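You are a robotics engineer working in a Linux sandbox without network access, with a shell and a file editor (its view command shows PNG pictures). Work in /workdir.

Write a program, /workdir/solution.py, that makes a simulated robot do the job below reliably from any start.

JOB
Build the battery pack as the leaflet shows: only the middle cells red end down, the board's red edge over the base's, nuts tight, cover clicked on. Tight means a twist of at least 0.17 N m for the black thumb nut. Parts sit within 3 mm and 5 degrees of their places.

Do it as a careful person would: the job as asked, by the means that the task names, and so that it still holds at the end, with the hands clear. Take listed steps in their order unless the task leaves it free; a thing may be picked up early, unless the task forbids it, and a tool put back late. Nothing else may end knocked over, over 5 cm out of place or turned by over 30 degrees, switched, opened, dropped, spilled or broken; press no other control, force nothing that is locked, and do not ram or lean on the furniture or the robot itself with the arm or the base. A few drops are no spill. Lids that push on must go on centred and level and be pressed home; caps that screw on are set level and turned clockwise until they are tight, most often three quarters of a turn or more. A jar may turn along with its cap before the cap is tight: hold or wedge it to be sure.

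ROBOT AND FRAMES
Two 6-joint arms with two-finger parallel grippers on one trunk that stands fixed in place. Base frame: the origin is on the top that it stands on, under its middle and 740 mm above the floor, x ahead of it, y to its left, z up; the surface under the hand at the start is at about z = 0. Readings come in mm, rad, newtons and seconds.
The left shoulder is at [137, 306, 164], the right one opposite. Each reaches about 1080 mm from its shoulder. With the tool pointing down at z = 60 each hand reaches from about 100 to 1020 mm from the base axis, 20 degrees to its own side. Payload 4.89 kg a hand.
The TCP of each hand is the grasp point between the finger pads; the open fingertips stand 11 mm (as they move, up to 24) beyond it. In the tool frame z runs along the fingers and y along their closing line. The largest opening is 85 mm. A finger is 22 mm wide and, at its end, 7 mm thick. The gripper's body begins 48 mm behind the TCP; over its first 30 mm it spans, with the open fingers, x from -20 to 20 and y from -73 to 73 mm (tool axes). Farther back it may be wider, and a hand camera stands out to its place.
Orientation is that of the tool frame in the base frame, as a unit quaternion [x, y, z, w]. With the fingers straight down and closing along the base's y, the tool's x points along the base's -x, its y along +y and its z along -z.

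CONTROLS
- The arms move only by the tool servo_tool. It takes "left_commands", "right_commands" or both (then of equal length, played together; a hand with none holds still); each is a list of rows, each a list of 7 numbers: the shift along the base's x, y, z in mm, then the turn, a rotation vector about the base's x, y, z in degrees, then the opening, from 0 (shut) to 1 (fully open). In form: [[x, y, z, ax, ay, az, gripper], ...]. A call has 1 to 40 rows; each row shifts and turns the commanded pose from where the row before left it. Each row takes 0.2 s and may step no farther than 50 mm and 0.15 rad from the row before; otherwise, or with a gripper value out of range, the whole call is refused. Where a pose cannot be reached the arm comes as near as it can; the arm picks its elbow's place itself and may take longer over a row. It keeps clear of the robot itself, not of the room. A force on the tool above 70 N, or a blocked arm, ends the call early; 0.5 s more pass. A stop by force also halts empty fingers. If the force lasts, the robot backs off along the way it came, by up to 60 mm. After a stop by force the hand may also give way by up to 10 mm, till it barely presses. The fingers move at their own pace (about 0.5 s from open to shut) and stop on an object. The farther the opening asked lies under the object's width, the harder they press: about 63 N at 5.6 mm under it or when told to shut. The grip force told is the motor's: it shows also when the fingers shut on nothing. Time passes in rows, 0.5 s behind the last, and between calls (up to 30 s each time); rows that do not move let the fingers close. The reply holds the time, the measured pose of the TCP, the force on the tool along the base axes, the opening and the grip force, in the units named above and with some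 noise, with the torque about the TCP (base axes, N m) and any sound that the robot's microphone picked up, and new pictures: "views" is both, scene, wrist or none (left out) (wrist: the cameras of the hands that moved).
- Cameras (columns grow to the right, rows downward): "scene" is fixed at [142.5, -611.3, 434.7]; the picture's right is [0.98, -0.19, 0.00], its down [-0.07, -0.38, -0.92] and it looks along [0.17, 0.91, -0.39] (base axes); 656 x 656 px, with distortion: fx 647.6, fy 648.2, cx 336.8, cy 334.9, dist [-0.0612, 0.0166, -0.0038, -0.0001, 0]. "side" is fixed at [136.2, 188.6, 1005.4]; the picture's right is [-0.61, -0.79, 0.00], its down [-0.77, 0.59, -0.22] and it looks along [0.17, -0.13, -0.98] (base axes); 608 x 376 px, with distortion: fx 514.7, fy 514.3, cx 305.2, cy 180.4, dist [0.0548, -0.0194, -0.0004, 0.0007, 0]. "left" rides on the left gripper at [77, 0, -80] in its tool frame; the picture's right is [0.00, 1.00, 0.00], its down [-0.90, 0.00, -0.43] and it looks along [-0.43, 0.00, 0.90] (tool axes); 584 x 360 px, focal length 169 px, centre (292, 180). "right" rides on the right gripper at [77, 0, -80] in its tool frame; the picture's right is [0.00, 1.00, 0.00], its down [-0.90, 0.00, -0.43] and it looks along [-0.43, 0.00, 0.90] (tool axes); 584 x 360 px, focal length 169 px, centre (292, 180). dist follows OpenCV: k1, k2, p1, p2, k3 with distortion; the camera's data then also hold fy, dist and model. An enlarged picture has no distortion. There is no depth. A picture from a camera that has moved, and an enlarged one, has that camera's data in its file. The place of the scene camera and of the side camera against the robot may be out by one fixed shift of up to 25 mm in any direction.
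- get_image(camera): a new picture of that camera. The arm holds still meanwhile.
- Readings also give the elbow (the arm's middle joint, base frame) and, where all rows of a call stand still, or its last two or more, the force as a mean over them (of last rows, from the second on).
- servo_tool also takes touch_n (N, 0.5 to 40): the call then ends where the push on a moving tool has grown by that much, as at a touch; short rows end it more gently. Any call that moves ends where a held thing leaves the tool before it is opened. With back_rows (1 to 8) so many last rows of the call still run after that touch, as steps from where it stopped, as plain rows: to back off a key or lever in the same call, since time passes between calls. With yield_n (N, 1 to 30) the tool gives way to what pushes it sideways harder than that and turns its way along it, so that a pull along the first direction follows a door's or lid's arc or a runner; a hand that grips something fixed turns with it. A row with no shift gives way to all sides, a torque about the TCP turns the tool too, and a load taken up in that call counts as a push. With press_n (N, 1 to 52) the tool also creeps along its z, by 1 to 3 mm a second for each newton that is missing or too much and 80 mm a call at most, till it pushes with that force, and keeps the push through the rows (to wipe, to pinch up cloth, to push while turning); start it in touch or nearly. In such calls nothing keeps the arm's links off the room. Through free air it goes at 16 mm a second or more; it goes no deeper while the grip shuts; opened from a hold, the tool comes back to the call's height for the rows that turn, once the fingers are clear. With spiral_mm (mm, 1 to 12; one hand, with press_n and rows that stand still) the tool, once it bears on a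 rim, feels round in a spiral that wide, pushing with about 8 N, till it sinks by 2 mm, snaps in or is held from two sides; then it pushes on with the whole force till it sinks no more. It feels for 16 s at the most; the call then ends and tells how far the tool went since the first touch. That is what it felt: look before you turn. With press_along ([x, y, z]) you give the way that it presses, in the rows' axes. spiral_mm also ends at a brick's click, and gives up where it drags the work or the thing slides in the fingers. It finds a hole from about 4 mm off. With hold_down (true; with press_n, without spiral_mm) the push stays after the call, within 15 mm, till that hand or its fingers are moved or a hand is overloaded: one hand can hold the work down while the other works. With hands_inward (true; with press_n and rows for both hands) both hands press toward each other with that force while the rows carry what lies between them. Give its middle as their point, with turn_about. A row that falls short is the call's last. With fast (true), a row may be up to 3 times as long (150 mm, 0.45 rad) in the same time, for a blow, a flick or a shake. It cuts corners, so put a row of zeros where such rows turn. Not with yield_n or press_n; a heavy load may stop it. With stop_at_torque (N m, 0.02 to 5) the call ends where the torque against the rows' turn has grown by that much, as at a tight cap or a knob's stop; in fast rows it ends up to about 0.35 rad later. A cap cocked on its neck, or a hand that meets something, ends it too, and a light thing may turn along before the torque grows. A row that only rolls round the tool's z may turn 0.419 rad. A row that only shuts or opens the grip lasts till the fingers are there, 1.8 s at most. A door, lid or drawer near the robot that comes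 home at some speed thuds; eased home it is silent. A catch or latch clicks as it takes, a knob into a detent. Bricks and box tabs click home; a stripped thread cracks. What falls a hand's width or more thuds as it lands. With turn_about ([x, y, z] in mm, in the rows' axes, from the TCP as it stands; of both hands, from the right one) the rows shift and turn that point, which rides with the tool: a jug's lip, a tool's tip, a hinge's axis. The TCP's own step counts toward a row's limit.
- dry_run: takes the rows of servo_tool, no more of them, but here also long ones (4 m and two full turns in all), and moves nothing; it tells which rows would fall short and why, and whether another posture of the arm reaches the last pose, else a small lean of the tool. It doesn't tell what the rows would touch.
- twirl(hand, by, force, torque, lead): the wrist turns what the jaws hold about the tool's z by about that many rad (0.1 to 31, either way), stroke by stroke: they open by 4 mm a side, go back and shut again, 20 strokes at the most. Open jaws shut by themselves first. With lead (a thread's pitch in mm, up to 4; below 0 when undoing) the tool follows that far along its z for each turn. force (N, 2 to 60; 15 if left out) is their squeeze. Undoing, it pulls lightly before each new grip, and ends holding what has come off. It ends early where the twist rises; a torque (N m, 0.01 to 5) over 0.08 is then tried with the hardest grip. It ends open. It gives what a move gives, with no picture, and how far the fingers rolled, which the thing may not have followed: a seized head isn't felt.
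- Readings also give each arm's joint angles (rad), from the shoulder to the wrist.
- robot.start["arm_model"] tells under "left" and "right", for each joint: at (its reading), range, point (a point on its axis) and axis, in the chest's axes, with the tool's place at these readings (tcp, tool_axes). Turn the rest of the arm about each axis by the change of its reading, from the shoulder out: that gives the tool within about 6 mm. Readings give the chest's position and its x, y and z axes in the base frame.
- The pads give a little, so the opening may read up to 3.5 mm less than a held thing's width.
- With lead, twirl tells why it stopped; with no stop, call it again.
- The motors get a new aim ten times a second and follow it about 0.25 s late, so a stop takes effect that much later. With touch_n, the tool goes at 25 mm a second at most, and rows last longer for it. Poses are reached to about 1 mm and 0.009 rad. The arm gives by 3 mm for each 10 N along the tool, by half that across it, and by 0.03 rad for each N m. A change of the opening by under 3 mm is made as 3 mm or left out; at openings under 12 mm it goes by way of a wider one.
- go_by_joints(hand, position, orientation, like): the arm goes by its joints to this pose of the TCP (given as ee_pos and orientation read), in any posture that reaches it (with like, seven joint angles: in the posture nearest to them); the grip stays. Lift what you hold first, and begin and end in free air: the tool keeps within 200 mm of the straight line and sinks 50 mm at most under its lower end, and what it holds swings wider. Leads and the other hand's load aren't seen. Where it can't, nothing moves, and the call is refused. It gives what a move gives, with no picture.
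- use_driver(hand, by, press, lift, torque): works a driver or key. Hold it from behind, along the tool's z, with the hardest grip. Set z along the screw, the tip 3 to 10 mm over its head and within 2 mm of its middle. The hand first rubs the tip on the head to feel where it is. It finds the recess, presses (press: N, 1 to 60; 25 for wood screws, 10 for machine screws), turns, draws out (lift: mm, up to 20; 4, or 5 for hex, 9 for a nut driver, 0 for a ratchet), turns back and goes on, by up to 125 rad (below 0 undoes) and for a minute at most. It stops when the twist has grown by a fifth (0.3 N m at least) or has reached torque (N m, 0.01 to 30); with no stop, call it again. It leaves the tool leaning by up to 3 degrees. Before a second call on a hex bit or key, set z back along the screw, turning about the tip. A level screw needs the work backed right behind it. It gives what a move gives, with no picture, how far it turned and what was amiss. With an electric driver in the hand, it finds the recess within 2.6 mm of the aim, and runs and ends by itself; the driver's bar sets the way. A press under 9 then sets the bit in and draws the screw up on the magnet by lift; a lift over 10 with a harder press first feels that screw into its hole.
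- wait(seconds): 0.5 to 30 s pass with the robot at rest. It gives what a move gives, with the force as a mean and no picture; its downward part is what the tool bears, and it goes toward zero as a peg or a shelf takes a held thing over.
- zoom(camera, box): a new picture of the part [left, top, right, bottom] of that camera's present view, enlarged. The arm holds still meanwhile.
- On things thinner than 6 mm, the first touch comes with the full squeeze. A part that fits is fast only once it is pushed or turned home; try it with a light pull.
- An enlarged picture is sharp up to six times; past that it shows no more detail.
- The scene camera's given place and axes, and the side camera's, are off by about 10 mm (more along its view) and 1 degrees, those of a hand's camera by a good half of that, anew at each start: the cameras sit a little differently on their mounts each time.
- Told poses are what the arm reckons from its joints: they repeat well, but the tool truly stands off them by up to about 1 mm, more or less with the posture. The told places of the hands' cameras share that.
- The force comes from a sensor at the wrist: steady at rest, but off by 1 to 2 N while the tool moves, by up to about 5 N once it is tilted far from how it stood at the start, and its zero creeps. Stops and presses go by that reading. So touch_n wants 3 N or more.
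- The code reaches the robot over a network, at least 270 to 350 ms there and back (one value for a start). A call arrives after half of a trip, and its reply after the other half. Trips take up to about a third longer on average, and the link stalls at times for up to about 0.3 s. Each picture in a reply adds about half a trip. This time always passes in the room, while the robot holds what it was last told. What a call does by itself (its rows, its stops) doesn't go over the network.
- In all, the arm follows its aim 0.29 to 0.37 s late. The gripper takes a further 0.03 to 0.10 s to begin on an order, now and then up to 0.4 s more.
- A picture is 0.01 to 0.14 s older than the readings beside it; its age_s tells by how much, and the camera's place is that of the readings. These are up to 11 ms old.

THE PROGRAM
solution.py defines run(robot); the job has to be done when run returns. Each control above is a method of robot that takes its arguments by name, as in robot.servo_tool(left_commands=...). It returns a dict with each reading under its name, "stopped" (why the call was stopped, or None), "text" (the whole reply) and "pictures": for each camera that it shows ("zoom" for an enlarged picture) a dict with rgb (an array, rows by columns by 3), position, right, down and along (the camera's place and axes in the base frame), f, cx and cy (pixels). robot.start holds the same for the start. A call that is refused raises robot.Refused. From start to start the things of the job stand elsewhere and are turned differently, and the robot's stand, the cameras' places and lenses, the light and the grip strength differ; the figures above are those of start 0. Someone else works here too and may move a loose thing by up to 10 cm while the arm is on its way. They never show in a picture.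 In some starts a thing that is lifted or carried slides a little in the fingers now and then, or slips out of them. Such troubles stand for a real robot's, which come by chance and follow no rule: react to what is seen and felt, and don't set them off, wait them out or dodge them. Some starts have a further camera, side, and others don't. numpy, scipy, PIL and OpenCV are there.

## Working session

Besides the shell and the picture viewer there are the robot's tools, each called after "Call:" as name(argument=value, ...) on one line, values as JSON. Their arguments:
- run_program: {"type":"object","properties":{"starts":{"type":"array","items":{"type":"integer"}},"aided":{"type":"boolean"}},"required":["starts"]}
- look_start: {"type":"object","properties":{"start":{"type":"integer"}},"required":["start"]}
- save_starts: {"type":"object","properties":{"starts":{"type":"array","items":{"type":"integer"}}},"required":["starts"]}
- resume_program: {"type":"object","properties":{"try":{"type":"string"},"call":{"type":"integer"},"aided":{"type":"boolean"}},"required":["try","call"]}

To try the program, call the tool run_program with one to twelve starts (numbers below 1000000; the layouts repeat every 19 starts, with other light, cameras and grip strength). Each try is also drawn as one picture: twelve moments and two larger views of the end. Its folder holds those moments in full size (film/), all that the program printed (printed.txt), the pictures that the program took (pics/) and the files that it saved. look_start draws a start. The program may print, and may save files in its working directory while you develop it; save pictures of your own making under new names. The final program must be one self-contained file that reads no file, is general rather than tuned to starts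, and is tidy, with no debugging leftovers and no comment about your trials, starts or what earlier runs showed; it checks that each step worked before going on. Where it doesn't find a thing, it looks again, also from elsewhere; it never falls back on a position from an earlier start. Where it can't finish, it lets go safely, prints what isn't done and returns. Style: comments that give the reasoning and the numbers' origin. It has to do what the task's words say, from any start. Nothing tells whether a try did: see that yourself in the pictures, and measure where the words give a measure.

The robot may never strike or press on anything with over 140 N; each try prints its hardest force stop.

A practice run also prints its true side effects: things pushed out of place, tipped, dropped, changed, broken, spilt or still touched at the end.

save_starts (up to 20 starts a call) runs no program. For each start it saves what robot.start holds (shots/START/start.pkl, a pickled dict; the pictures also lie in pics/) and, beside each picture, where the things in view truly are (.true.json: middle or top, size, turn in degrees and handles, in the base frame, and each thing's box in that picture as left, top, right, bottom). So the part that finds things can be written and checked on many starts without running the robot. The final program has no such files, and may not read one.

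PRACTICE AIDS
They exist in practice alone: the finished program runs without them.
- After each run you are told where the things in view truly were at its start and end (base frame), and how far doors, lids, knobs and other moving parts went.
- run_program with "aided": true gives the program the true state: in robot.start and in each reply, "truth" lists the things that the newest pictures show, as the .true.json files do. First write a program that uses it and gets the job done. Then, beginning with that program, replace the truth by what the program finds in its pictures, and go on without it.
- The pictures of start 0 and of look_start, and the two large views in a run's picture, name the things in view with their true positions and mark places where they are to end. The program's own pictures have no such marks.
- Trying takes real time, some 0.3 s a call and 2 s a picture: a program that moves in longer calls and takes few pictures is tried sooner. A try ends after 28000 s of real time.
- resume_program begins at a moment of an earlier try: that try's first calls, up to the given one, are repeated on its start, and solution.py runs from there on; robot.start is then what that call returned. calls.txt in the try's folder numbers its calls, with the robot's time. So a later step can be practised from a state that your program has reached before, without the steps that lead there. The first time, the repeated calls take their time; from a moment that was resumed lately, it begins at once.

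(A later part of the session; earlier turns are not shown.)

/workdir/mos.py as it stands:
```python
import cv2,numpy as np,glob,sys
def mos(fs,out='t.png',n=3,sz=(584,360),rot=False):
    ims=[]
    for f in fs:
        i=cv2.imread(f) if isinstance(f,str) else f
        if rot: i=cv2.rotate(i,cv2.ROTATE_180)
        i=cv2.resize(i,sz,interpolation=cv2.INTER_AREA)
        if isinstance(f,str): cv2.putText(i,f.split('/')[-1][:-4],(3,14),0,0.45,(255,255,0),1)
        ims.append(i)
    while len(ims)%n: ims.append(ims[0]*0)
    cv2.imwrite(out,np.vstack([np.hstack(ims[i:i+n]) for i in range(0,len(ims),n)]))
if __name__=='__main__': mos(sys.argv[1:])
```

View /workdir/t.png

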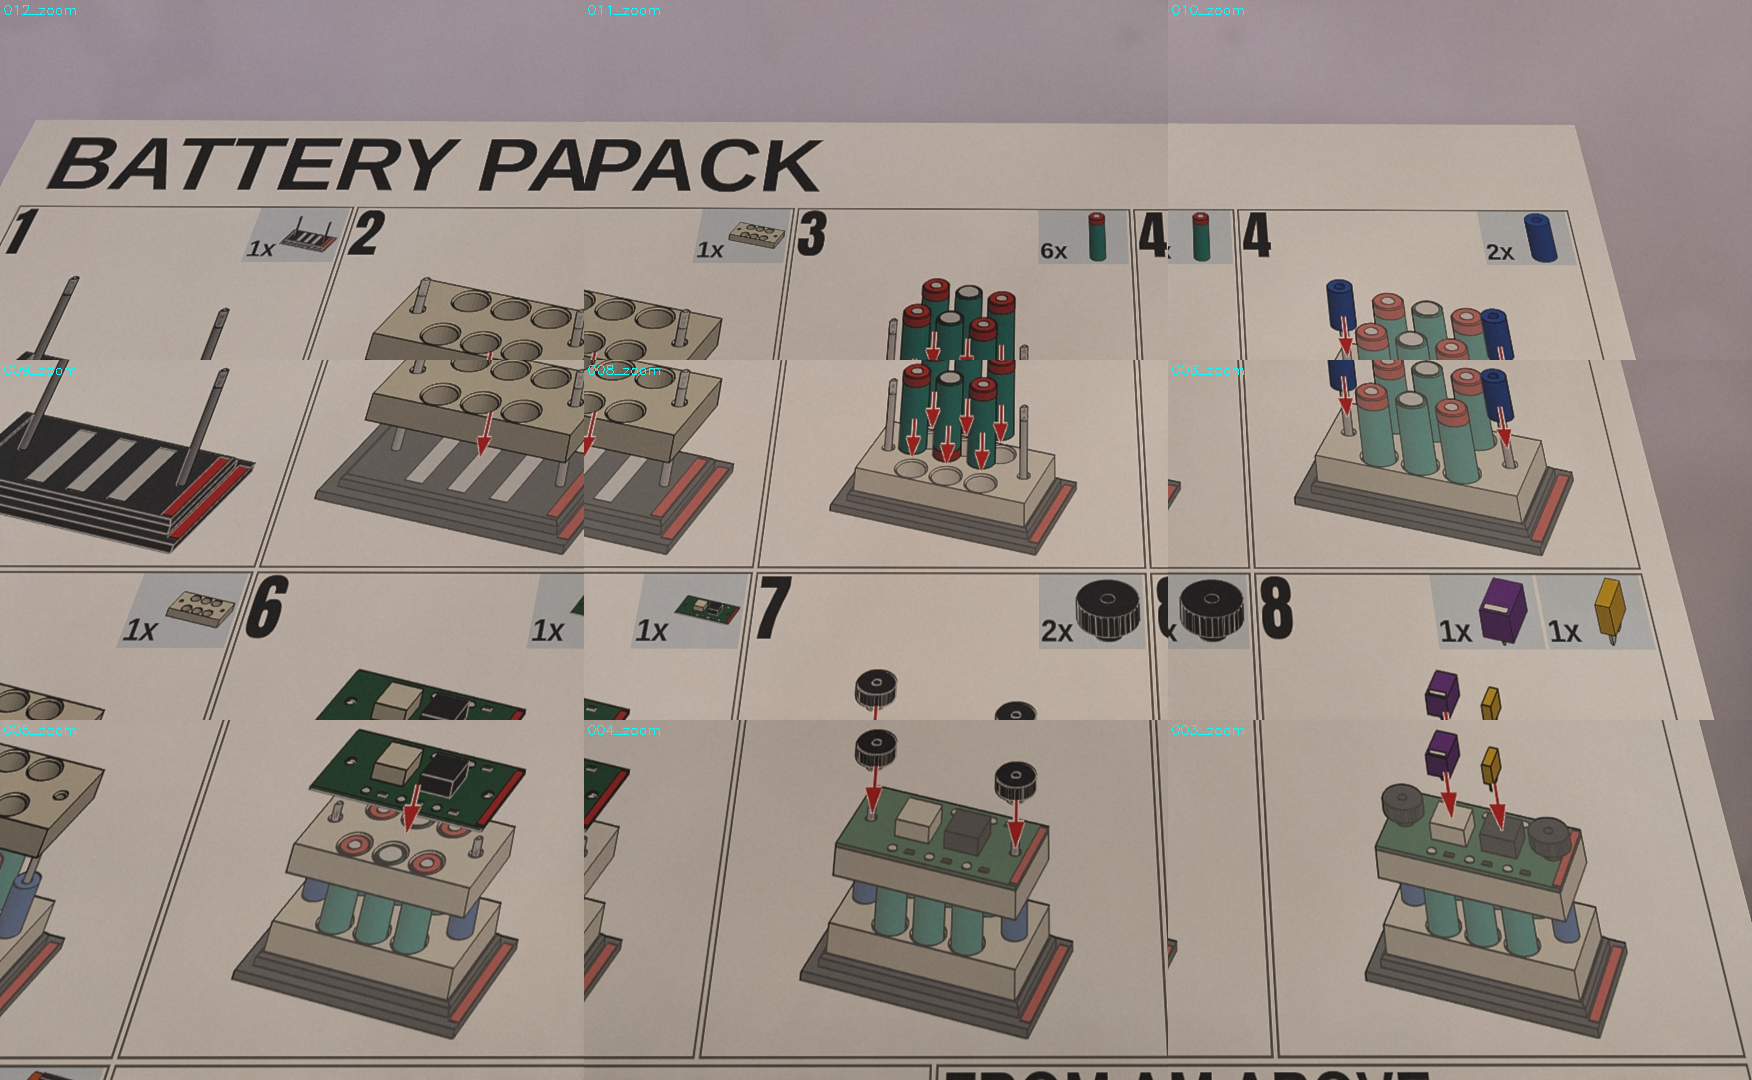

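View /workdir/t2.png

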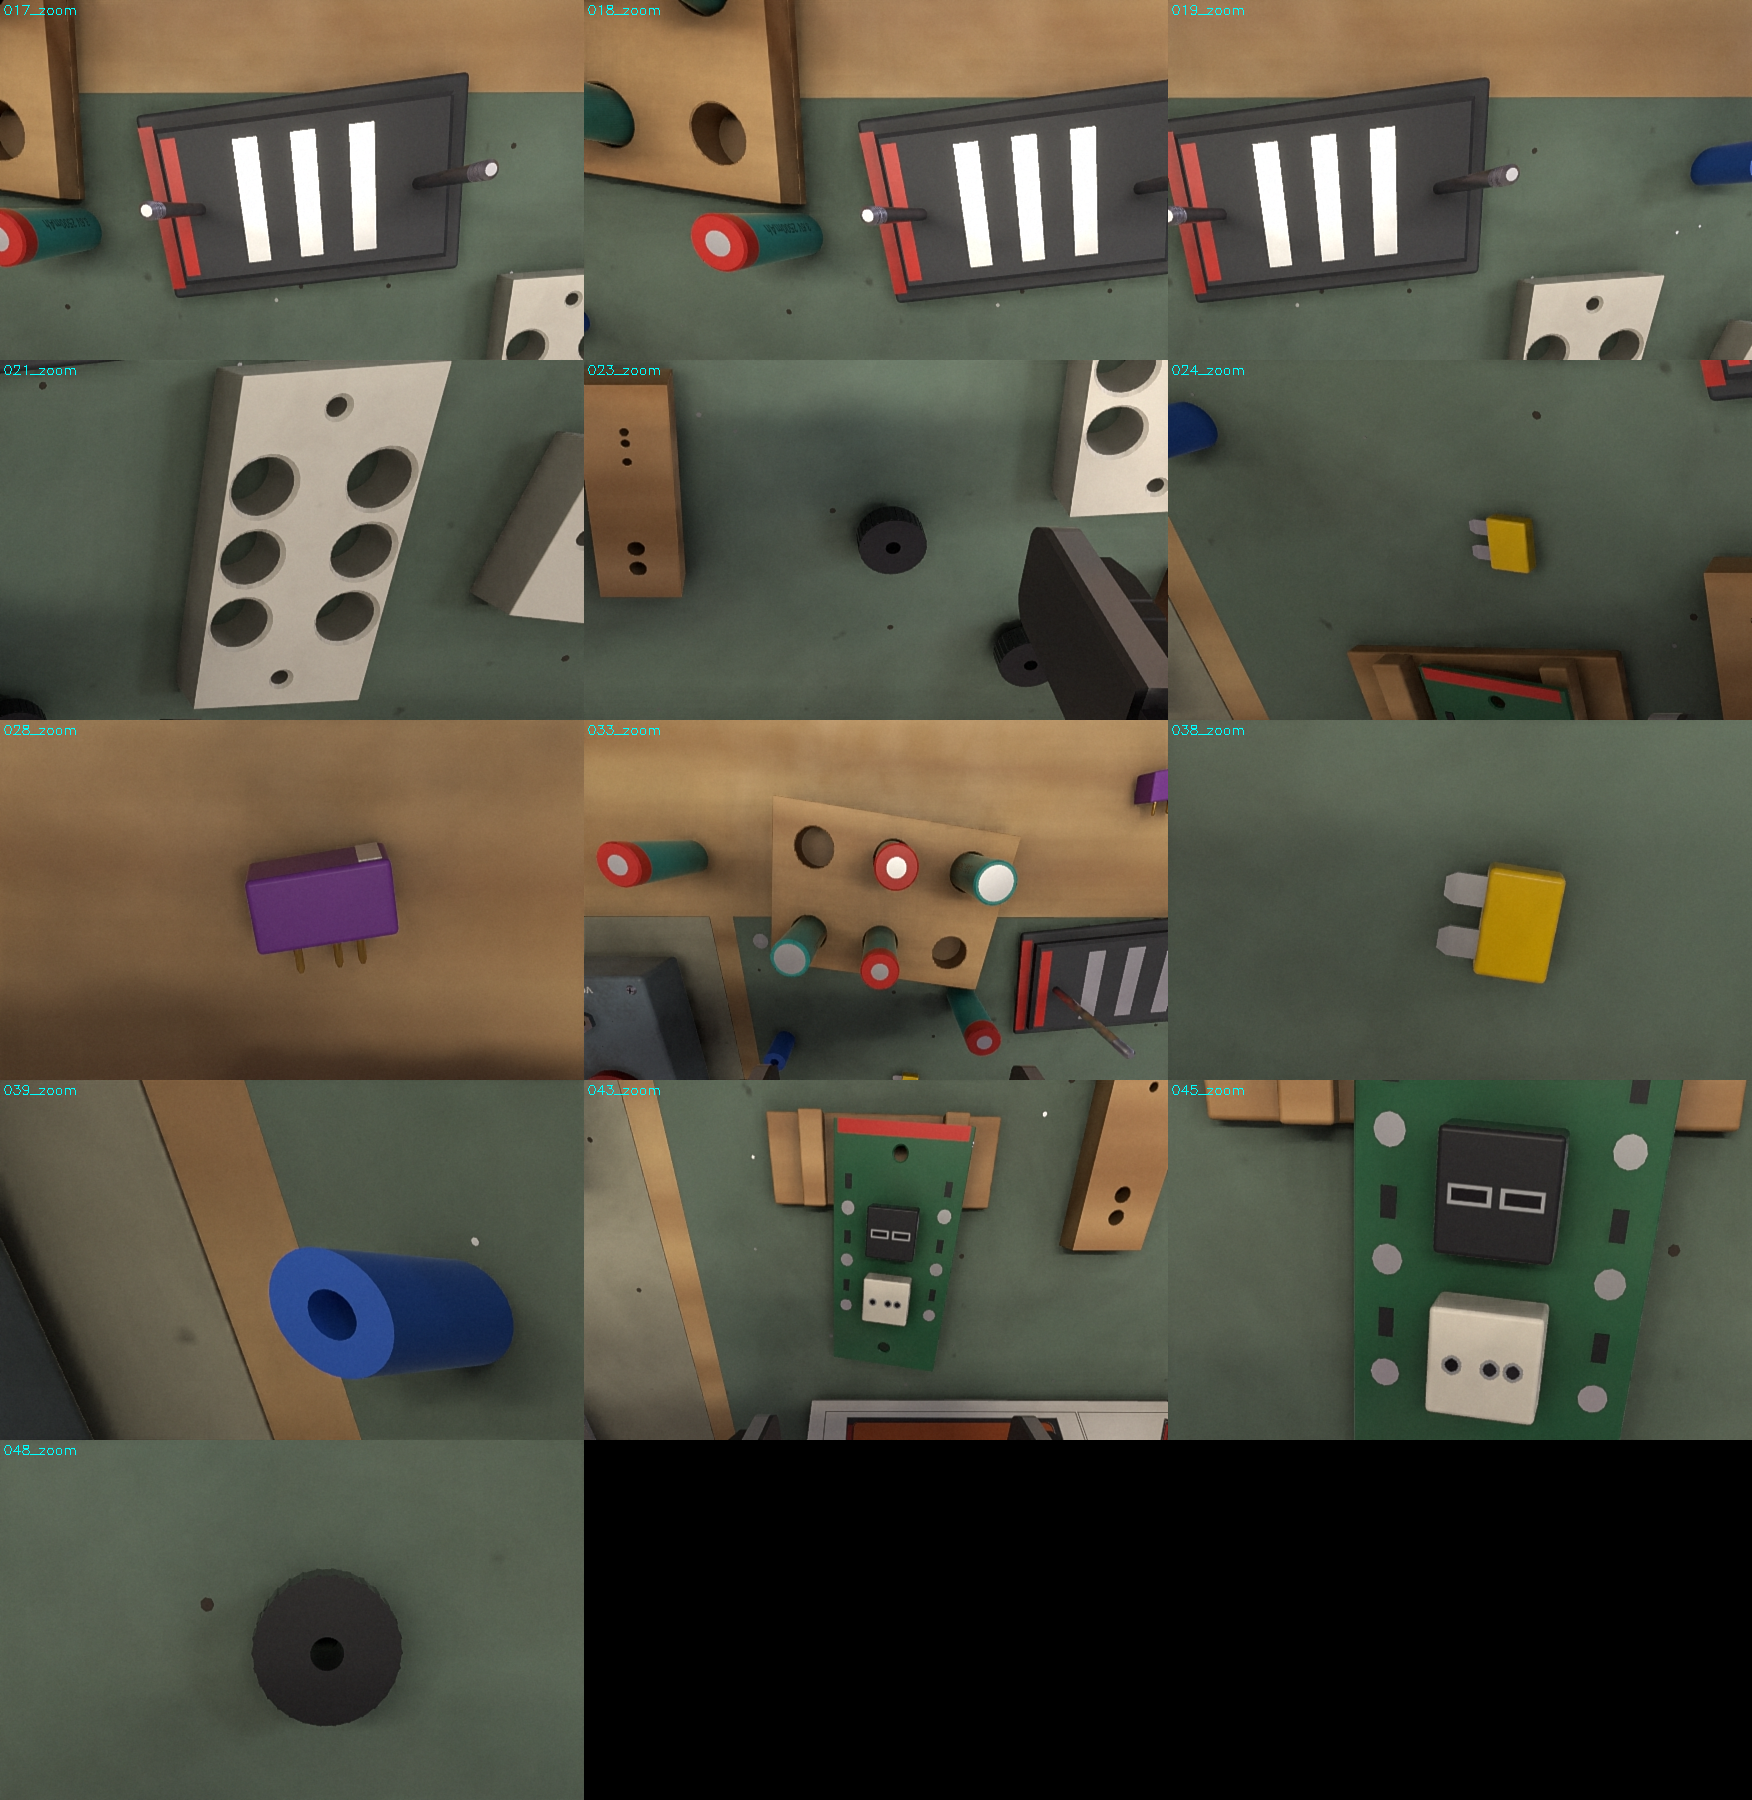

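```bash
cd /workdir
cat > solution.py <<'E'
import numpy as np, cv2, pickle, os, time
from scipy.spatial.transform import Rotation as Rot
def run(robot):
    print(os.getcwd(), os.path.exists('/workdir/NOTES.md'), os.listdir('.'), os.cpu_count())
    st={'r':robot.start}
    def go(hand,p,R,g=1.0,still=0):
        r=st['r']; p0=np.array(r[hand+'_ee_pos']); R0=Rot.from_quat(r[hand+'_orientation'])
        d=np.array(p)-p0; rv=(R*R0.inv()).as_rotvec()
        n=int(max(1,np.ceil(np.linalg.norm(d)/45),np.ceil(np.linalg.norm(rv)/0.14)))
        rows=[list(d/n)+list(np.degrees(rv/n))+[g]]*n+[[0]*6+[g]]*still
        t=time.time()
        st['r']=r=robot.servo_tool(**{hand+'_commands':rows},views='none')
        print(n,np.round(np.array(r[hand+'_ee_pos'])-p,2),np.round(np.degrees((Rot.from_quat(r[hand+'_orientation'])*R.inv()).as_rotvec()),2),r['stopped'],r['time_s'],round(time.time()-t,2),r[hand+'_grip_width'])
    def raw(hand,rows):
        st['r']=r=robot.servo_tool(**{hand+'_commands':rows},views='none')
        print('raw',rows[0],r[hand+'_ee_pos'],r[hand+'_orientation'],r['time_s'],r[hand+'_grip_width'])
    D=Rot.from_quat([0,1,0,0])
    go('right',[350,0,200],D)
    for i in range(3):
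        t=time.time();r=robot.wait(seconds=0.5); print('wait',r['right_ee_pos'],r['right_orientation'],time.time()-t)
    for i in range(4): go('right',[350,0,200],D)
    for i in range(4): raw('right',[[0,0,0,0,0,0,1]])
    for i in range(8): raw('right',[[0.2,0,0,0,0,0,1]])
    for i in range(8): raw('right',[[0,-0.2,0,0,0,0,1]])
    for i in range(4): raw('right',[[0,0,-2,0,0,0,1]]*3)
    for i in range(3): go('right',[300,50,200],D,still=2)
    t=time.time();r=robot.get_image(camera='right'); print(time.time()-t, r.keys(), {k:v for k,v in r['pictures']['right'].items() if k!='rgb'})
    t=time.time();r=robot.zoom(camera='right',box=[250,150,347,210]); print(time.time()-t, r.keys(), {k:v for k,v in r['pictures']['zoom'].items() if k!='rgb'})
    t=time.time();r=robot.zoom(camera='right',box=[250.5,150.3,300.2,200.7]); print(time.time()-t, r['text'], {k:v for k,v in r['pictures']['zoom'].items() if k!='rgb'})
    print(robot.dry_run(right_commands=[[-250,200,-180,0,0,0,1]]))
    print(robot.dry_run(left_commands=[[-350,-260,-320,0,0,0,1]]))
    for g in (0.8,0.6,0.4,0.3,0.2,0.1,0):
        raw('right',[[0,0,0,0,0,0,g]])
    # look at the right gripper from the left hand
    go('right',[350,-20,200],D,g=1)
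    go('left',[350,330,300],D)
    go('left',[350,250,250],Rot.from_euler('x',-65,degrees=True)*Rot.from_euler('z',-90,degrees=True)*D)
    for R,g in ((D,1),(Rot.from_euler('z',90,degrees=True)*D,1),(Rot.from_euler('z',90,degrees=True)*D,0.3),(Rot.from_euler('z',90,degrees=True)*D,0)):
        go('right',[350,-20,200],R,g=g,still=3)
        c=robot.get_image(camera='left')['pictures']['left']
        d=np.array([350,-20,260])-c['position']; z=d@c['along']; u=c['cx']+c['f']*d@c['right']/z; v=c['cy']+c['f']*d@c['down']/z
        print(u,v)
        r=robot.zoom(camera='left',box=[int(u-90),int(v-55),int(u+90),int(v+55)])
E
```

```text
(no output)
```

Call:
run_program(starts=[0])

```text
start 0: the program ran to its end; ended at 83 s after 62 calls; force stops 0; side effects: none; picture: runs/005_start0/film.png
truly, at the start (base frame, mm): battery pack base middle [252.0, 118.0, 44.0], turned -84.0 degrees; cell holder middle [342.0, 246.0, 9.0], turned -176.0 degrees; cell holder middle [341.0, 380.0, 9.0], turned 83.0 degrees; teal cell middle [178.0, -38.0, 38.0], turned 82.0 degrees; teal cell middle [184.0, 3.0, 38.0], turned 152.0 degrees; teal cell middle [177.0, -157.0, 32.0], turned -12.0 degrees; teal cell middle [266.0, 12.0, 32.0], turned -156.0 degrees; teal cell middle [217.0, -86.0, 38.0], turned 2.0 degrees; teal cell middle [223.0, -45.0, 38.0], turned 72.0 degrees; blue spacer middle [238.0, 287.0, 15.0], turned 85.0 degrees; blue spacer middle [306.0, -117.0, 15.0], turned 15.0 degrees; green contact board middle [452.0, -39.0, 16.0], turned 176.0 degrees; black thumb nut middle [418.0, 160.0, 8.0], turned 79.0 degrees; black thumb nut middle [478.0, 221.0, 8.0], turned -55.0 degrees; yellow blade fuse middle [346.0, -25.0, 3.0], turned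 -99.0 degrees; purple balance module middle [145.0, 109.0, 7.0], turned 10.0 degrees
truly, at the end (base frame, mm): battery pack base middle [252.0, 118.0, 44.0], turned -84.0 degrees; cell holder middle [342.0, 246.0, 9.0], turned -176.0 degrees; cell holder middle [341.0, 380.0, 9.0], turned 83.0 degrees; teal cell middle [178.0, -38.0, 38.0], turned 82.0 degrees; teal cell middle [184.0, 3.0, 38.0], turned 152.0 degrees; teal cell middle [177.0, -157.0, 32.0], turned -12.0 degrees; teal cell middle [266.0, 12.0, 32.0], turned -156.0 degrees; teal cell middle [217.0, -86.0, 38.0], turned 2.0 degrees; teal cell middle [223.0, -45.0, 38.0], turned 72.0 degrees; blue spacer middle [238.0, 287.0, 15.0], turned 85.0 degrees; blue spacer middle [306.0, -117.0, 15.0], turned 15.0 degrees; green contact board middle [452.0, -39.0, 16.0], turned 176.0 degrees; black thumb nut middle [418.0, 160.0, 8.0], turned 79.0 degrees; black thumb nut middle [478.0, 221.0, 8.0], turned -55.0 degrees; yellow blade fuse middle [346.0, -25.0, 3.0], turned -99.0 degrees; purple balance module middle [145.0, 109.0, 7.0], turned 10.0 degrees
3.0, 'cy': 180.0, 'age_s': 0.045}
0.5047621726989746 7.14 times; it has an f, cx and cy of its own {'position': array([222.2,  49. , 279.6]), 'right': array([-2.e-04,  1.e+00,  6.e-04]), 'down': array([ 9.024e-01, -1.000e-04,  4.308e-01]), 'along': array([ 4.308e-01,  7.000e-04, -9.024e-01]), 'f': 1209.9, 'cx': 410.9, 'cy': 212.1, 'age_s': 0.037}
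{'stopped': None, 'text': 'right hand would fall short: row 1 (row 1: the arm would meet the other arm; short by 184.0 mm and 0.0 rad; no clear posture reaches the last pose from here; it does with the tool turned by [0.192, -0.192, 0.0] rad about the base axes)', 'right hand would fall short': 'row 1 (row 1: the arm would meet the other arm; short by 184.0 mm and 0.0 rad; no clear posture reaches the last pose from here; it does with the tool turned by [0.192, -0.192, 0.0] rad about the base axes)', 'pictures': {}}
{'stopped': None, 'text': "left hand would fall short: row 1 (row 1: the arm would meet the robot's body; short by 250.0 mm and 0.0 rad; no clear posture reaches the last pose from here; it does with the tool turned by [0.262, 0.0, 0.0] rad about the base axes)", 'left hand would fall short': "row 1 (row 1: the arm would meet the robot's body; short by 250.0 mm and 0.0 rad; no clear posture reaches the last pose from here; it does with the tool turned by [0.262, 0.0, 0.0] rad about the base axes)", 'pictures': {}}
raw [0, 0, 0, 0, 0, 0, 0.8] [299.4, 49.5, 199.5] [0.0, 1.0, 0.0, 0.0] 52.1 68.0
raw [0, 0, 0, 0, 0, 0, 0.6] [299.4, 49.4, 199.5] [0.0, 1.0, 0.0, 0.0] 53.5 51.1
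raw [0, 0, 0, 0, 0, 0, 0.4] [299.4, 49.4, 199.5] [0.0, 1.0, 0.0, 0.0] 55.0 34.0
raw [0, 0, 0, 0, 0, 0, 0.3] [299.4, 49.4, 199.4] [0.0, 1.0, 0.0, 0.0] 56.5 25.2
raw [0, 0, 0, 0, 0, 0, 0.2] [299.3, 49.4, 199.4] [0.0, 1.0, 0.0, 0.0] 58.0 17.2
raw [0, 0, 0, 0, 0, 0, 0.1] [299.3, 49.4, 199.4] [0.0, 1.0, 0.0, 0.0] 59.5 8.4
raw [0, 0, 0, 0, 0, 0, 0] [299.3, 49.4, 199.3] [0.0, 1.0, 0.0, 0.0] 61.0 0.0
2 [0.1 0.5 0.2] [0.34 0.11 0.  ] None 62.4 0.79 85.2
5 [ 0.1 -0.1  0.3] [ 0.11 -0.11  0.  ] None 64.5 1.06 85.2
14 [ 0.4  0.1 -0.1] [ 0.18 -0.   -0.  ] None 68.3 2.02 85.2
1 [ 0.2 -0.3  0.2] [0.11 0.   0.  ] None 70.2 0.81 85.2
291.8202976410386 199.59669088155388
12 [ 0.3 -0.4 -0.1] [-0.24 -0.08 -0.08] None 75.4 1.88 85.2
291.8223453264723 199.59669088155388
1 [ 0.2 -0.4  0.4] [ 0.32 -0.16 -0.08] None 78.5 0.93 25.6
291.8223453264723 199.59669088155388
1 [-0.6  1.2  0.3] [-0.24 -0.08 -0.08] None 81.4 0.97 0.0
291.8202976410386 199.59670435316858
```

```bash
cd /workdir; cat runs/005_start0/printed.txt | cut -c1-900; python3 -c "
from mos import *
fs=sorted(glob.glob('runs/005_start0/pics/*zoom.png'));print(len(fs))
mos(fs[2:],n=2,sz=(876,540))"
```

```text
/workdir/runs/005_start0 True ['.link', 'solution.py', 'printed.txt', 'pics'] 2
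4 [ 0.2 -0.   0.4] [ 0.   -0.11  0.  ] None 1.7 0.84 85.2
wait [350.2, -0.0, 200.4] [0.0, 1.0, 0.0, 0.0] 0.6027834415435791
wait [350.2, -0.0, 200.4] [0.0, 1.0, 0.0, 0.0] 0.5836706161499023
wait [350.2, -0.0, 200.4] [0.0, 1.0, 0.0, 0.0] 0.5712070465087891
1 [ 0.4  0.1 -0.6] [0. 0. 0.] None 7.1 0.84 85.2
1 [-0.7  0.3  0.3] [0. 0. 0.] None 8.5 0.56 85.2
1 [0.3 0.1 0.3] [0. 0. 0.] None 9.7 0.52 85.2
1 [0.3 0.2 0.3] [0. 0. 0.] None 10.9 0.54 85.2
raw [0, 0, 0, 0, 0, 0, 1] [350.3, 0.2, 200.3] [0.0, 1.0, 0.0, 0.0] 12.2 85.2
raw [0, 0, 0, 0, 0, 0, 1] [350.3, 0.1, 200.3] [0.0, 1.0, 0.0, 0.0] 13.4 85.2
raw [0, 0, 0, 0, 0, 0, 1] [350.3, 0.1, 200.3] [0.0, 1.0, 0.0, 0.0] 14.7 85.2
raw [0, 0, 0, 0, 0, 0, 1] [350.3, 0.2, 200.3] [0.0, 1.0, 0.0, 0.0] 15.9 85.2
raw [0.2, 0, 0, 0, 0, 0, 1] [350.3, 0.2, 200.3] [0.0, 1.0, 0.0, 0.0] 17.1 85.2
raw [0.2, 0, 0, 0, 0, 0, 1] [350.3, 0.2, 200.3] [0.0, 1.0, 0.0, 0.0] 18.4 85.2
raw [0.2, 0, 0, 0, 0, 0, 1] [350.3, 0.2, 200.3] [0.0, 1.0, 0.0, 0.0] 19.6 85.2
raw [0.2, 0, 0, 0, 0, 0, 1] [350.3, 0.2, 200.3] [0.0, 1.0, 0.0, 0.0] 21.0 85.2
raw [0.2, 0, 0, 0, 0, 0, 1] [350.9, -0.0, 199.3] [0.0, 1.0, 0.0, 0.0] 22.2 85.2
raw [0.2, 0, 0, 0, 0, 0, 1] [350.7, 0.1, 199.5] [0.0, 1.0, 0.0, 0.0] 23.5 85.2
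raw [0.2, 0, 0, 0, 0, 0, 1] [350.7, 0.1, 199.5] [0.0, 1.0, 0.0, 0.0] 24.8 85.2
raw [0.2, 0, 0, 0, 0, 0, 1] [350.7, 0.1, 199.5] [0.0, 1.0, 0.0, 0.0] 26.0 85.2
raw [0, -0.2, 0, 0, 0, 0, 1] [351.4, -0.9, 199.5] [0.0, 1.0, 0.0, 0.0] 27.3 85.2
raw [0, -0.2, 0, 0, 0, 0, 1] [351.4, -0.8, 199.4] [0.0, 1.0, 0.0, 0.0] 28.6 85.2
raw [0, -0.2, 0, 0, 0, 0, 1] [351.4, -0.8, 199.4] [0.0, 1.0, 0.0, 0.0] 29.8 85.2
raw [0, -0.2, 0, 0, 0, 0, 1] [351.4, -0.8, 199.5] [0.0, 1.0, 0.0, 0.0] 31.1 85.2
raw [0, -0.2, 0, 0, 0, 0, 1] [351.0, -1.8, 199.4] [0.0, 1.0, 0.0, 0.0] 32.3 85.2
raw [0, -0.2, 0, 0, 0, 0, 1] [351.0, -1.8, 199.4] [0.0, 1.0, 0.0, 0.0] 33.6 85.2
raw [0, -0.2, 0, 0, 0, 0, 1] [351.0, -1.8, 199.4] [0.0, 1.0, 0.0, 0.0] 34.9 85.2
raw [0, -0.2, 0, 0, 0, 0, 1] [351.0, -1.8, 199.4] [0.0, 1.0, 0.0, 0.0] 36.2 85.2
raw [0, 0, -2, 0, 0, 0, 1] [351.3, -1.6, 194.0] [0.0, 1.0, 0.0, 0.0] 37.9 85.2
raw [0, 0, -2, 0, 0, 0, 1] [351.3, -1.7, 188.1] [0.0, 1.0, 0.0, 0.0] 39.6 85.2
raw [0, 0, -2, 0, 0, 0, 1] [351.4, -1.5, 181.8] [0.0, 1.0, 0.0, 0.0] 41.3 85.2
raw [0, 0, -2, 0, 0, 0, 1] [350.9, -2.2, 176.1] [0.0, 1.0, 0.0, 0.0] 43.0 85.2
2 [ 0.5  0.2 -0.1] [0. 0. 0.] None 44.8 1.08 85.2
1 [ 0.5  0.2 -0.1] [0. 0. 0.] None 46.5 0.72 85.2
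1 [-0.6 -0.5 -0.4] [0. 0. 0.] None 48.3 0.75 85.2
0.8191802501678467 dict_keys(['stopped', 'text', 'taken', 'pictures']) {'position': array([222.2,  49. , 279.7]), 'right': array([-2.e-04,  1.e+00,  6.e-04]), 'down': array([ 9.024e-01, -1.000e-04,  4.309e-01]), 'along': array([ 4.309e-01,  7.000e-04, -9.024e-01]), 'f': 169.4, 'cx': 292.0, 'cy': 180.0, 'age_s': 0.026}
0.5524909496307373 dict_keys(['stopped', 'text', '6.00 times; it has an f, cx and cy of its own', 'pictures']) {'position': array([222.2,  49. , 279.6]), 'right': array([-2.e-04,  1.e+00,  6.e-04]), 'down': array([ 9.024e-01, -1.000e-04,  4.308e-01]), 'along': array([ 4.308e-01,  7.000e-04, -9.024e-01]), 'f': 1016.3, 'cx': 253.0, 'cy': 180.0, 'age_s': 0.045}
0.5047621726989746 7.14 times; it has an f, cx and cy of its own {'position': array([222.2,  49. , 279.6]), 'right': array([-2.e-04,  1.e+00,  6.e-04]), 'down': array([ 9.024e-01, -1.000e-04,  4.308e-01]), 'along': array([ 4.308e-01,  7.000e-04, -9.024e-01]), 'f': 1209.9, 'cx': 410.9, 'cy': 212.1, 'age_s': 0.037}
{'stopped': None, 'text': 'right hand would fall short: row 1 (row 1: the arm would meet the other arm; short by 184.0 mm and 0.0 rad; no clear posture reaches the last pose from here; it does with the tool turned by [0.192, -0.192, 0.0] rad about the base axes)', 'right hand would fall short': 'row 1 (row 1: the arm would meet the other arm; short by 184.0 mm and 0.0 rad; no clear posture reaches the last pose from here; it does with the tool turned by [0.192, -0.192, 0.0] rad about the base axes)', 'pictures': {}}
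{'stopped': None, 'text': "left hand would fall short: row 1 (row 1: the arm would meet the robot's body; short by 250.0 mm and 0.0 rad; no clear posture reaches the last pose from here; it does with the tool turned by [0.262, 0.0, 0.0] rad about the base axes)", 'left hand would fall short': "row 1 (row 1: the arm would meet the robot's body; short by 250.0 mm and 0.0 rad; no clear posture reaches the last pose from here; it does with the tool turned by [0.262, 0.0, 0.0] rad about the base axes)", 'pictures': {}}
raw [0, 0, 0, 0, 0, 0, 0.8] [299.4, 49.5, 199.5] [0.0, 1.0, 0.0, 0.0] 52.1 68.0
raw [0, 0, 0, 0, 0, 0, 0.6] [299.4, 49.4, 199.5] [0.0, 1.0, 0.0, 0.0] 53.5 51.1
raw [0, 0, 0, 0, 0, 0, 0.4] [299.4, 49.4, 199.5] [0.0, 1.0, 0.0, 0.0] 55.0 34.0
raw [0, 0, 0, 0, 0, 0, 0.3] [299.4, 49.4, 199.4] [0.0, 1.0, 0.0, 0.0] 56.5 25.2
raw [0, 0, 0, 0, 0, 0, 0.2] [299.3, 49.4, 199.4] [0.0, 1.0, 0.0, 0.0] 58.0 17.2
raw [0, 0, 0, 0, 0, 0, 0.1] [299.3, 49.4, 199.4] [0.0, 1.0, 0.0, 0.0] 59.5 8.4
raw [0, 0, 0, 0, 0, 0, 0] [299.3, 49.4, 199.3] [0.0, 1.0, 0.0, 0.0] 61.0 0.0
2 [0.1 0.5 0.2] [0.34 0.11 0.  ] None 62.4 0.79 85.2
5 [ 0.1 -0.1  0.3] [ 0.11 -0.11  0.  ] None 64.5 1.06 85.2
14 [ 0.4  0.1 -0.1] [ 0.18 -0.   -0.  ] None 68.3 2.02 85.2
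1 [ 0.2 -0.3  0.2] [0.11 0.   0.  ] None 70.2 0.81 85.2
291.8202976410386 199.59669088155388
12 [ 0.3 -0.4 -0.1] [-0.24 -0.08 -0.08] None 75.4 1.88 85.2
291.8223453264723 199.59669088155388
1 [ 0.2 -0.4  0.4] [ 0.32 -0.16 -0.08] None 78.5 0.93 25.6
291.8223453264723 199.59669088155388
1 [-0.6  1.2  0.3] [-0.24 -0.08 -0.08] None 81.4 0.97 0.0
291.8202976410386 199.59670435316858
6
```

View /workdir/t.png

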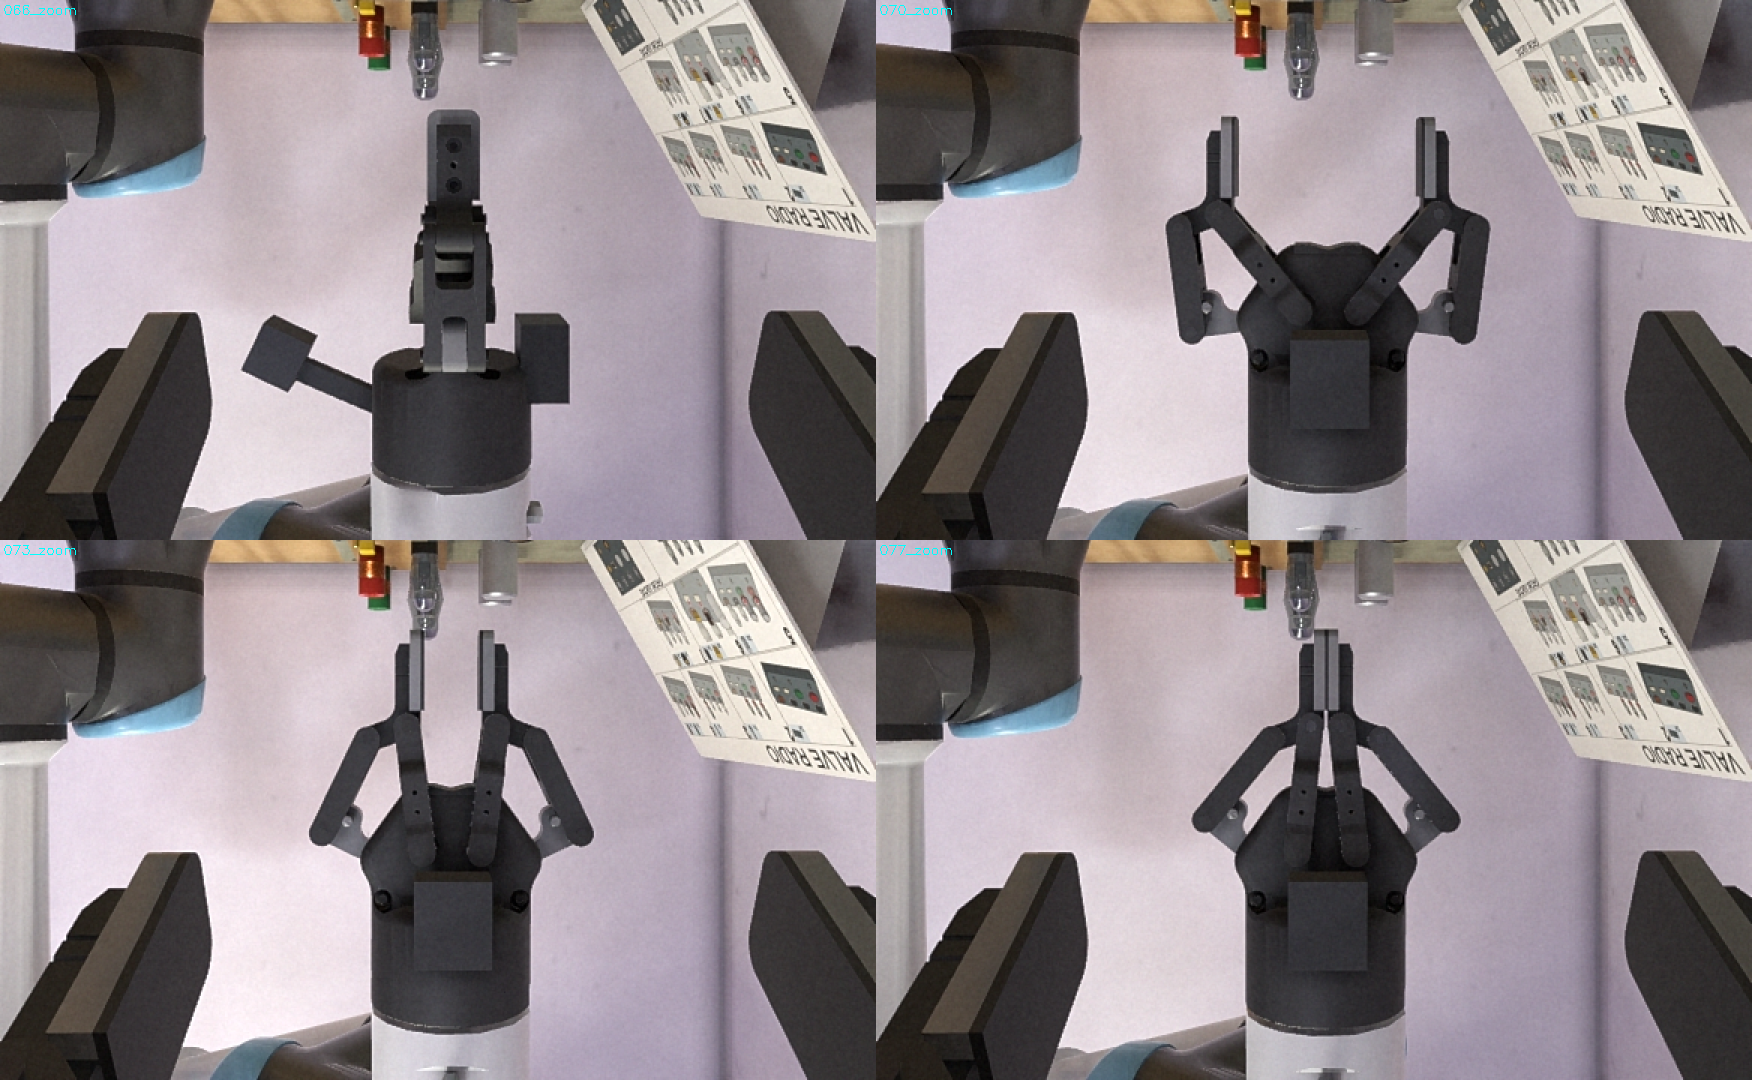

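```bash
cd /workdir
cat > solution.py <<'E'
import numpy as np, cv2, pickle, os, time
from scipy.spatial.transform import Rotation as Rot
def run(robot):
    cmd=np.array(robot.start['right_ee_pos']);out=[]
    def raw(rows,**k):
        r=robot.servo_tool(right_commands=rows,views='none',**k)
        cmd[:]+=np.sum(rows,0)[:3]
        out.append(' '.join('%.1f'%v for v in np.array(r['right_ee_pos'])-cmd))
        return r
    def flush(t): print(t,' | '.join(out)); out.clear()
    raw([[-30,0,-25,0,0,0,1]]*4); flush('start')
    for i in range(5):
        raw([[0,0,-10,0,0,0,1]]); raw([[0,0,10,0,0,0,1]])
    flush('z back and forth')
    for i in range(4):
        raw([[10,0,0,0,0,0,1]]); raw([[-10,0,0,0,0,0,1]])
    flush('x back and forth')
    for i in range(20): raw([[0,0,-0.3,0,0,0,1]])
    flush('z .3')
    for i in range(12): raw([[0,0,-1,0,0,0,1]])
    flush('z 1')
    for i in range(12): raw([[0,0,-1,0,0,0,1]]*3,touch_n=5)
    flush('z 3 touch')
    for i in range(12): raw([[0,0,-1,0,0,0,1]]*3+[[0]*6+[1]]*3)
    flush('z 3 still')
    for i in range(16): raw([[0.25*(1 if i<8 else -1),0,0,0,0,0,1]])
    flush('x .25')
    for i in range(8): raw([[0,0,0,0,0,0.2,1]])
    flush('rot')
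    r=robot.servo_tool(left_commands=[[0,30,10,0,0,0,1]]*8,views='none')
    p=np.array(r['right_ee_pos'])
    for t in ([46,235,20],[54,175,20],[73,256,20],[69,122,20],[78,-2,60],[19,-187,60],[63,-86,20],[151,-311,20],[233,414,20],[94,63,20]):
        print(t,robot.dry_run(right_commands=[[*(np.array(t)-p)[:2],0,0,0,0,1],[0,0,t[2]-p[2],0,0,0,1]])['text'][:250])
E
```

```text
(no output)
```

Call:
run_program(starts=[0])

```text
start 0: the program ran to its end; ended at 150 s after 110 calls; force stops 0; side effects: none; picture: runs/006_start0/film.png
truly, at the start (base frame, mm): battery pack base middle [252.0, 118.0, 44.0], turned -84.0 degrees; cell holder middle [342.0, 246.0, 9.0], turned -176.0 degrees; cell holder middle [341.0, 380.0, 9.0], turned 83.0 degrees; teal cell middle [178.0, -38.0, 38.0], turned 82.0 degrees; teal cell middle [184.0, 3.0, 38.0], turned 152.0 degrees; teal cell middle [177.0, -157.0, 32.0], turned -12.0 degrees; teal cell middle [266.0, 12.0, 32.0], turned -156.0 degrees; teal cell middle [217.0, -86.0, 38.0], turned 2.0 degrees; teal cell middle [223.0, -45.0, 38.0], turned 72.0 degrees; blue spacer middle [238.0, 287.0, 15.0], turned 85.0 degrees; blue spacer middle [306.0, -117.0, 15.0], turned 15.0 degrees; green contact board middle [452.0, -39.0, 16.0], turned 176.0 degrees; black thumb nut middle [418.0, 160.0, 8.0], turned 79.0 degrees; black thumb nut middle [478.0, 221.0, 8.0], turned -55.0 degrees; yellow blade fuse middle [346.0, -25.0, 3.0], turned -99.0 degrees; purple balance module middle [145.0, 109.0, 7.0], turned 10.0 degrees
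truly, at the end (base frame, mm): battery pack base middle [252.0, 118.0, 44.0], turned -84.0 degrees; cell holder middle [342.0, 246.0, 9.0], turned -176.0 degrees; cell holder middle [341.0, 380.0, 9.0], turned 83.0 degrees; teal cell middle [178.0, -38.0, 38.0], turned 82.0 degrees; teal cell middle [184.0, 3.0, 38.0], turned 152.0 degrees; teal cell middle [177.0, -157.0, 32.0], turned -12.0 degrees; teal cell middle [266.0, 12.0, 32.0], turned -156.0 degrees; teal cell middle [217.0, -86.0, 38.0], turned 2.0 degrees; teal cell middle [223.0, -45.0, 38.0], turned 72.0 degrees; blue spacer middle [238.0, 287.0, 15.0], turned 85.0 degrees; blue spacer middle [306.0, -117.0, 15.0], turned 15.0 degrees; green contact board middle [452.0, -39.0, 16.0], turned 176.0 degrees; black thumb nut middle [418.0, 160.0, 8.0], turned 79.0 degrees; black thumb nut middle [478.0, 221.0, 8.0], turned -55.0 degrees; yellow blade fuse middle [346.0, -25.0, 3.0], turned -99.0 degrees; purple balance module middle [145.0, 109.0, 7.0], turned 10.0 degrees
3 0.1
x back and forth 0.1 -0.3 0.3 | 0.1 -0.2 -0.6 | -0.5 -0.1 0.3 | 0.2 -0.9 0.1 | -0.8 -0.3 0.0 | 0.4 -0.2 -0.1 | 0.1 -0.2 0.3 | 0.2 -0.5 0.1
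z .3 -0.1 -0.3 0.4 | 0.0 -0.2 -0.2 | 0.0 -0.2 0.1 | 0.0 -0.2 0.4 | 0.1 -0.2 -0.3 | 0.1 -0.2 0.0 | 0.1 -0.2 0.3 | 0.1 -0.2 0.6 | -0.1 -0.3 -0.2 | -0.1 -0.3 0.1 | -0.1 -0.3 0.4 | 0.2 -0.1 -0.4 | 0.2 -0.1 -0.1 | 0.2 -0.1 0.2 | 0.2 -0.1 0.5 | 0.1 -0.4 -0.3 | 0.1 -0.4 0.1 | 0.1 -0.4 0.4 | -0.1 -0.2 -0.5 | -0.1 -0.2 -0.2
z 1 -0.2 -0.1 0.0 | -0.1 -0.2 0.0 | 0.0 -0.3 -0.2 | 0.1 -0.3 -0.3 | 0.0 -0.2 -0.3 | 0.1 -0.4 -0.4 | 0.1 -0.3 -0.4 | 0.0 -0.2 -0.3 | 0.1 -0.3 -0.1 | 0.1 -0.4 -0.5 | -0.1 -0.2 -0.3 | 0.2 -0.5 -0.1
z 3 touch 0.0 -0.5 -0.2 | 0.2 -0.3 -0.2 | 0.1 -0.3 -0.3 | 0.0 -0.4 -0.3 | 0.4 -0.5 -0.2 | 0.2 -0.1 -0.3 | 0.1 -0.3 -0.3 | 0.3 -0.3 0.0 | 0.3 -0.3 -0.1 | 0.2 -0.5 -0.3 | 0.0 -0.5 -0.4 | 0.2 -0.4 0.1
z 3 still 0.4 -0.4 -0.1 | 0.2 -0.2 -0.4 | 0.5 -0.3 -0.3 | 0.4 -0.2 0.0 | 0.6 -0.2 0.0 | 0.3 -0.2 -0.2 | 0.4 -0.2 -0.2 | 0.5 -0.4 -0.1 | 0.5 -0.3 0.5 | -0.1 -0.2 0.4 | -0.2 -0.2 0.2 | -0.2 0.0 0.2
x .25 -0.4 0.0 0.2 | 0.3 -0.4 0.4 | 0.1 -0.4 0.3 | -0.2 -0.4 0.3 | -0.4 -0.4 0.3 | -0.7 -0.4 0.3 | -0.9 -0.4 0.3 | -0.2 -0.4 0.4 | 0.1 -0.4 0.4 | 0.3 -0.4 0.4 | -0.4 -0.5 0.3 | -0.2 -0.5 0.3 | 0.1 -0.5 0.3 | 0.3 -0.5 0.3 | 0.6 -0.5 0.3 | -0.2 0.2 0.2
rot -0.2 0.2 0.2 | -0.2 0.2 0.2 | -0.2 0.2 0.2 | -0.2 0.2 0.2 | -0.2 0.2 0.1 | -0.2 0.2 0.1 | -0.2 0.2 0.1 | -0.2 0.2 0.1
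[46, 235, 20] every row is in reach
[54, 175, 20] every row is in reach
[73, 256, 20] right hand would fall short: row 1, 2 (row 1: the arm would meet the other arm; short by 80.0 mm and 0.0 rad; no clear posture reaches the last pose from here; it does with the tool turned by [0.175, 0.192, 0.0] rad about the base axes)
[69, 122, 20] every row is in reach
[78, -2, 60] right hand would fall short: row 1, 2 (row 1: the arm would meet the robot's body; short by 14.0 mm and 0.0 rad; no clear posture reaches the last pose from here; it does with the tool turned by [-0.192, 0.175, 0.0] rad about the base axes)
[19, -187, 60] every row is in reach
[63, -86, 20] every row is in reach
[151, -311, 20] right hand would fall short: row 1, 2 (row 1: the arm would meet the robot's body; short by 81.0 mm and 0.0 rad; no clear posture reaches the last pose from here)
[233, 414, 20] right hand would fall short: row 1, 2 (row 1: the arm would meet the other arm; short by 173.0 mm and 0.0 rad; no clear posture reaches the last pose from here)
[94, 63, 20] every row is in reach
```

```bash
cd /workdir; head -9 runs/006_start0/printed.txt
```

```text
start 0.0 -0.3 0.1
z back and forth 0.1 -0.1 0.3 | 0.0 -0.2 -0.2 | 0.0 -0.2 -0.2 | 0.2 -0.3 -0.3 | 0.2 -0.4 0.0 | 0.0 -0.3 -0.2 | -0.1 -0.4 0.5 | -0.1 -0.3 -0.4 | -0.1 -0.4 0.1 | -0.1 -0.3 0.1
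x back and forth 0.1 -0.3 0.3 | 0.1 -0.2 -0.6 | -0.5 -0.1 0.3 | 0.2 -0.9 0.1 | -0.8 -0.3 0.0 | 0.4 -0.2 -0.1 | 0.1 -0.2 0.3 | 0.2 -0.5 0.1
z .3 -0.1 -0.3 0.4 | 0.0 -0.2 -0.2 | 0.0 -0.2 0.1 | 0.0 -0.2 0.4 | 0.1 -0.2 -0.3 | 0.1 -0.2 0.0 | 0.1 -0.2 0.3 | 0.1 -0.2 0.6 | -0.1 -0.3 -0.2 | -0.1 -0.3 0.1 | -0.1 -0.3 0.4 | 0.2 -0.1 -0.4 | 0.2 -0.1 -0.1 | 0.2 -0.1 0.2 | 0.2 -0.1 0.5 | 0.1 -0.4 -0.3 | 0.1 -0.4 0.1 | 0.1 -0.4 0.4 | -0.1 -0.2 -0.5 | -0.1 -0.2 -0.2
z 1 -0.2 -0.1 0.0 | -0.1 -0.2 0.0 | 0.0 -0.3 -0.2 | 0.1 -0.3 -0.3 | 0.0 -0.2 -0.3 | 0.1 -0.4 -0.4 | 0.1 -0.3 -0.4 | 0.0 -0.2 -0.3 | 0.1 -0.3 -0.1 | 0.1 -0.4 -0.5 | -0.1 -0.2 -0.3 | 0.2 -0.5 -0.1
z 3 touch 0.0 -0.5 -0.2 | 0.2 -0.3 -0.2 | 0.1 -0.3 -0.3 | 0.0 -0.4 -0.3 | 0.4 -0.5 -0.2 | 0.2 -0.1 -0.3 | 0.1 -0.3 -0.3 | 0.3 -0.3 0.0 | 0.3 -0.3 -0.1 | 0.2 -0.5 -0.3 | 0.0 -0.5 -0.4 | 0.2 -0.4 0.1
z 3 still 0.4 -0.4 -0.1 | 0.2 -0.2 -0.4 | 0.5 -0.3 -0.3 | 0.4 -0.2 0.0 | 0.6 -0.2 0.0 | 0.3 -0.2 -0.2 | 0.4 -0.2 -0.2 | 0.5 -0.4 -0.1 | 0.5 -0.3 0.5 | -0.1 -0.2 0.4 | -0.2 -0.2 0.2 | -0.2 0.0 0.2
x .25 -0.4 0.0 0.2 | 0.3 -0.4 0.4 | 0.1 -0.4 0.3 | -0.2 -0.4 0.3 | -0.4 -0.4 0.3 | -0.7 -0.4 0.3 | -0.9 -0.4 0.3 | -0.2 -0.4 0.4 | 0.1 -0.4 0.4 | 0.3 -0.4 0.4 | -0.4 -0.5 0.3 | -0.2 -0.5 0.3 | 0.1 -0.5 0.3 | 0.3 -0.5 0.3 | 0.6 -0.5 0.3 | -0.2 0.2 0.2
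rot -0.2 0.2 0.2 | -0.2 0.2 0.2 | -0.2 0.2 0.2 | -0.2 0.2 0.2 | -0.2 0.2 0.1 | -0.2 0.2 0.1 | -0.2 0.2 0.1 | -0.2 0.2 0.1
```

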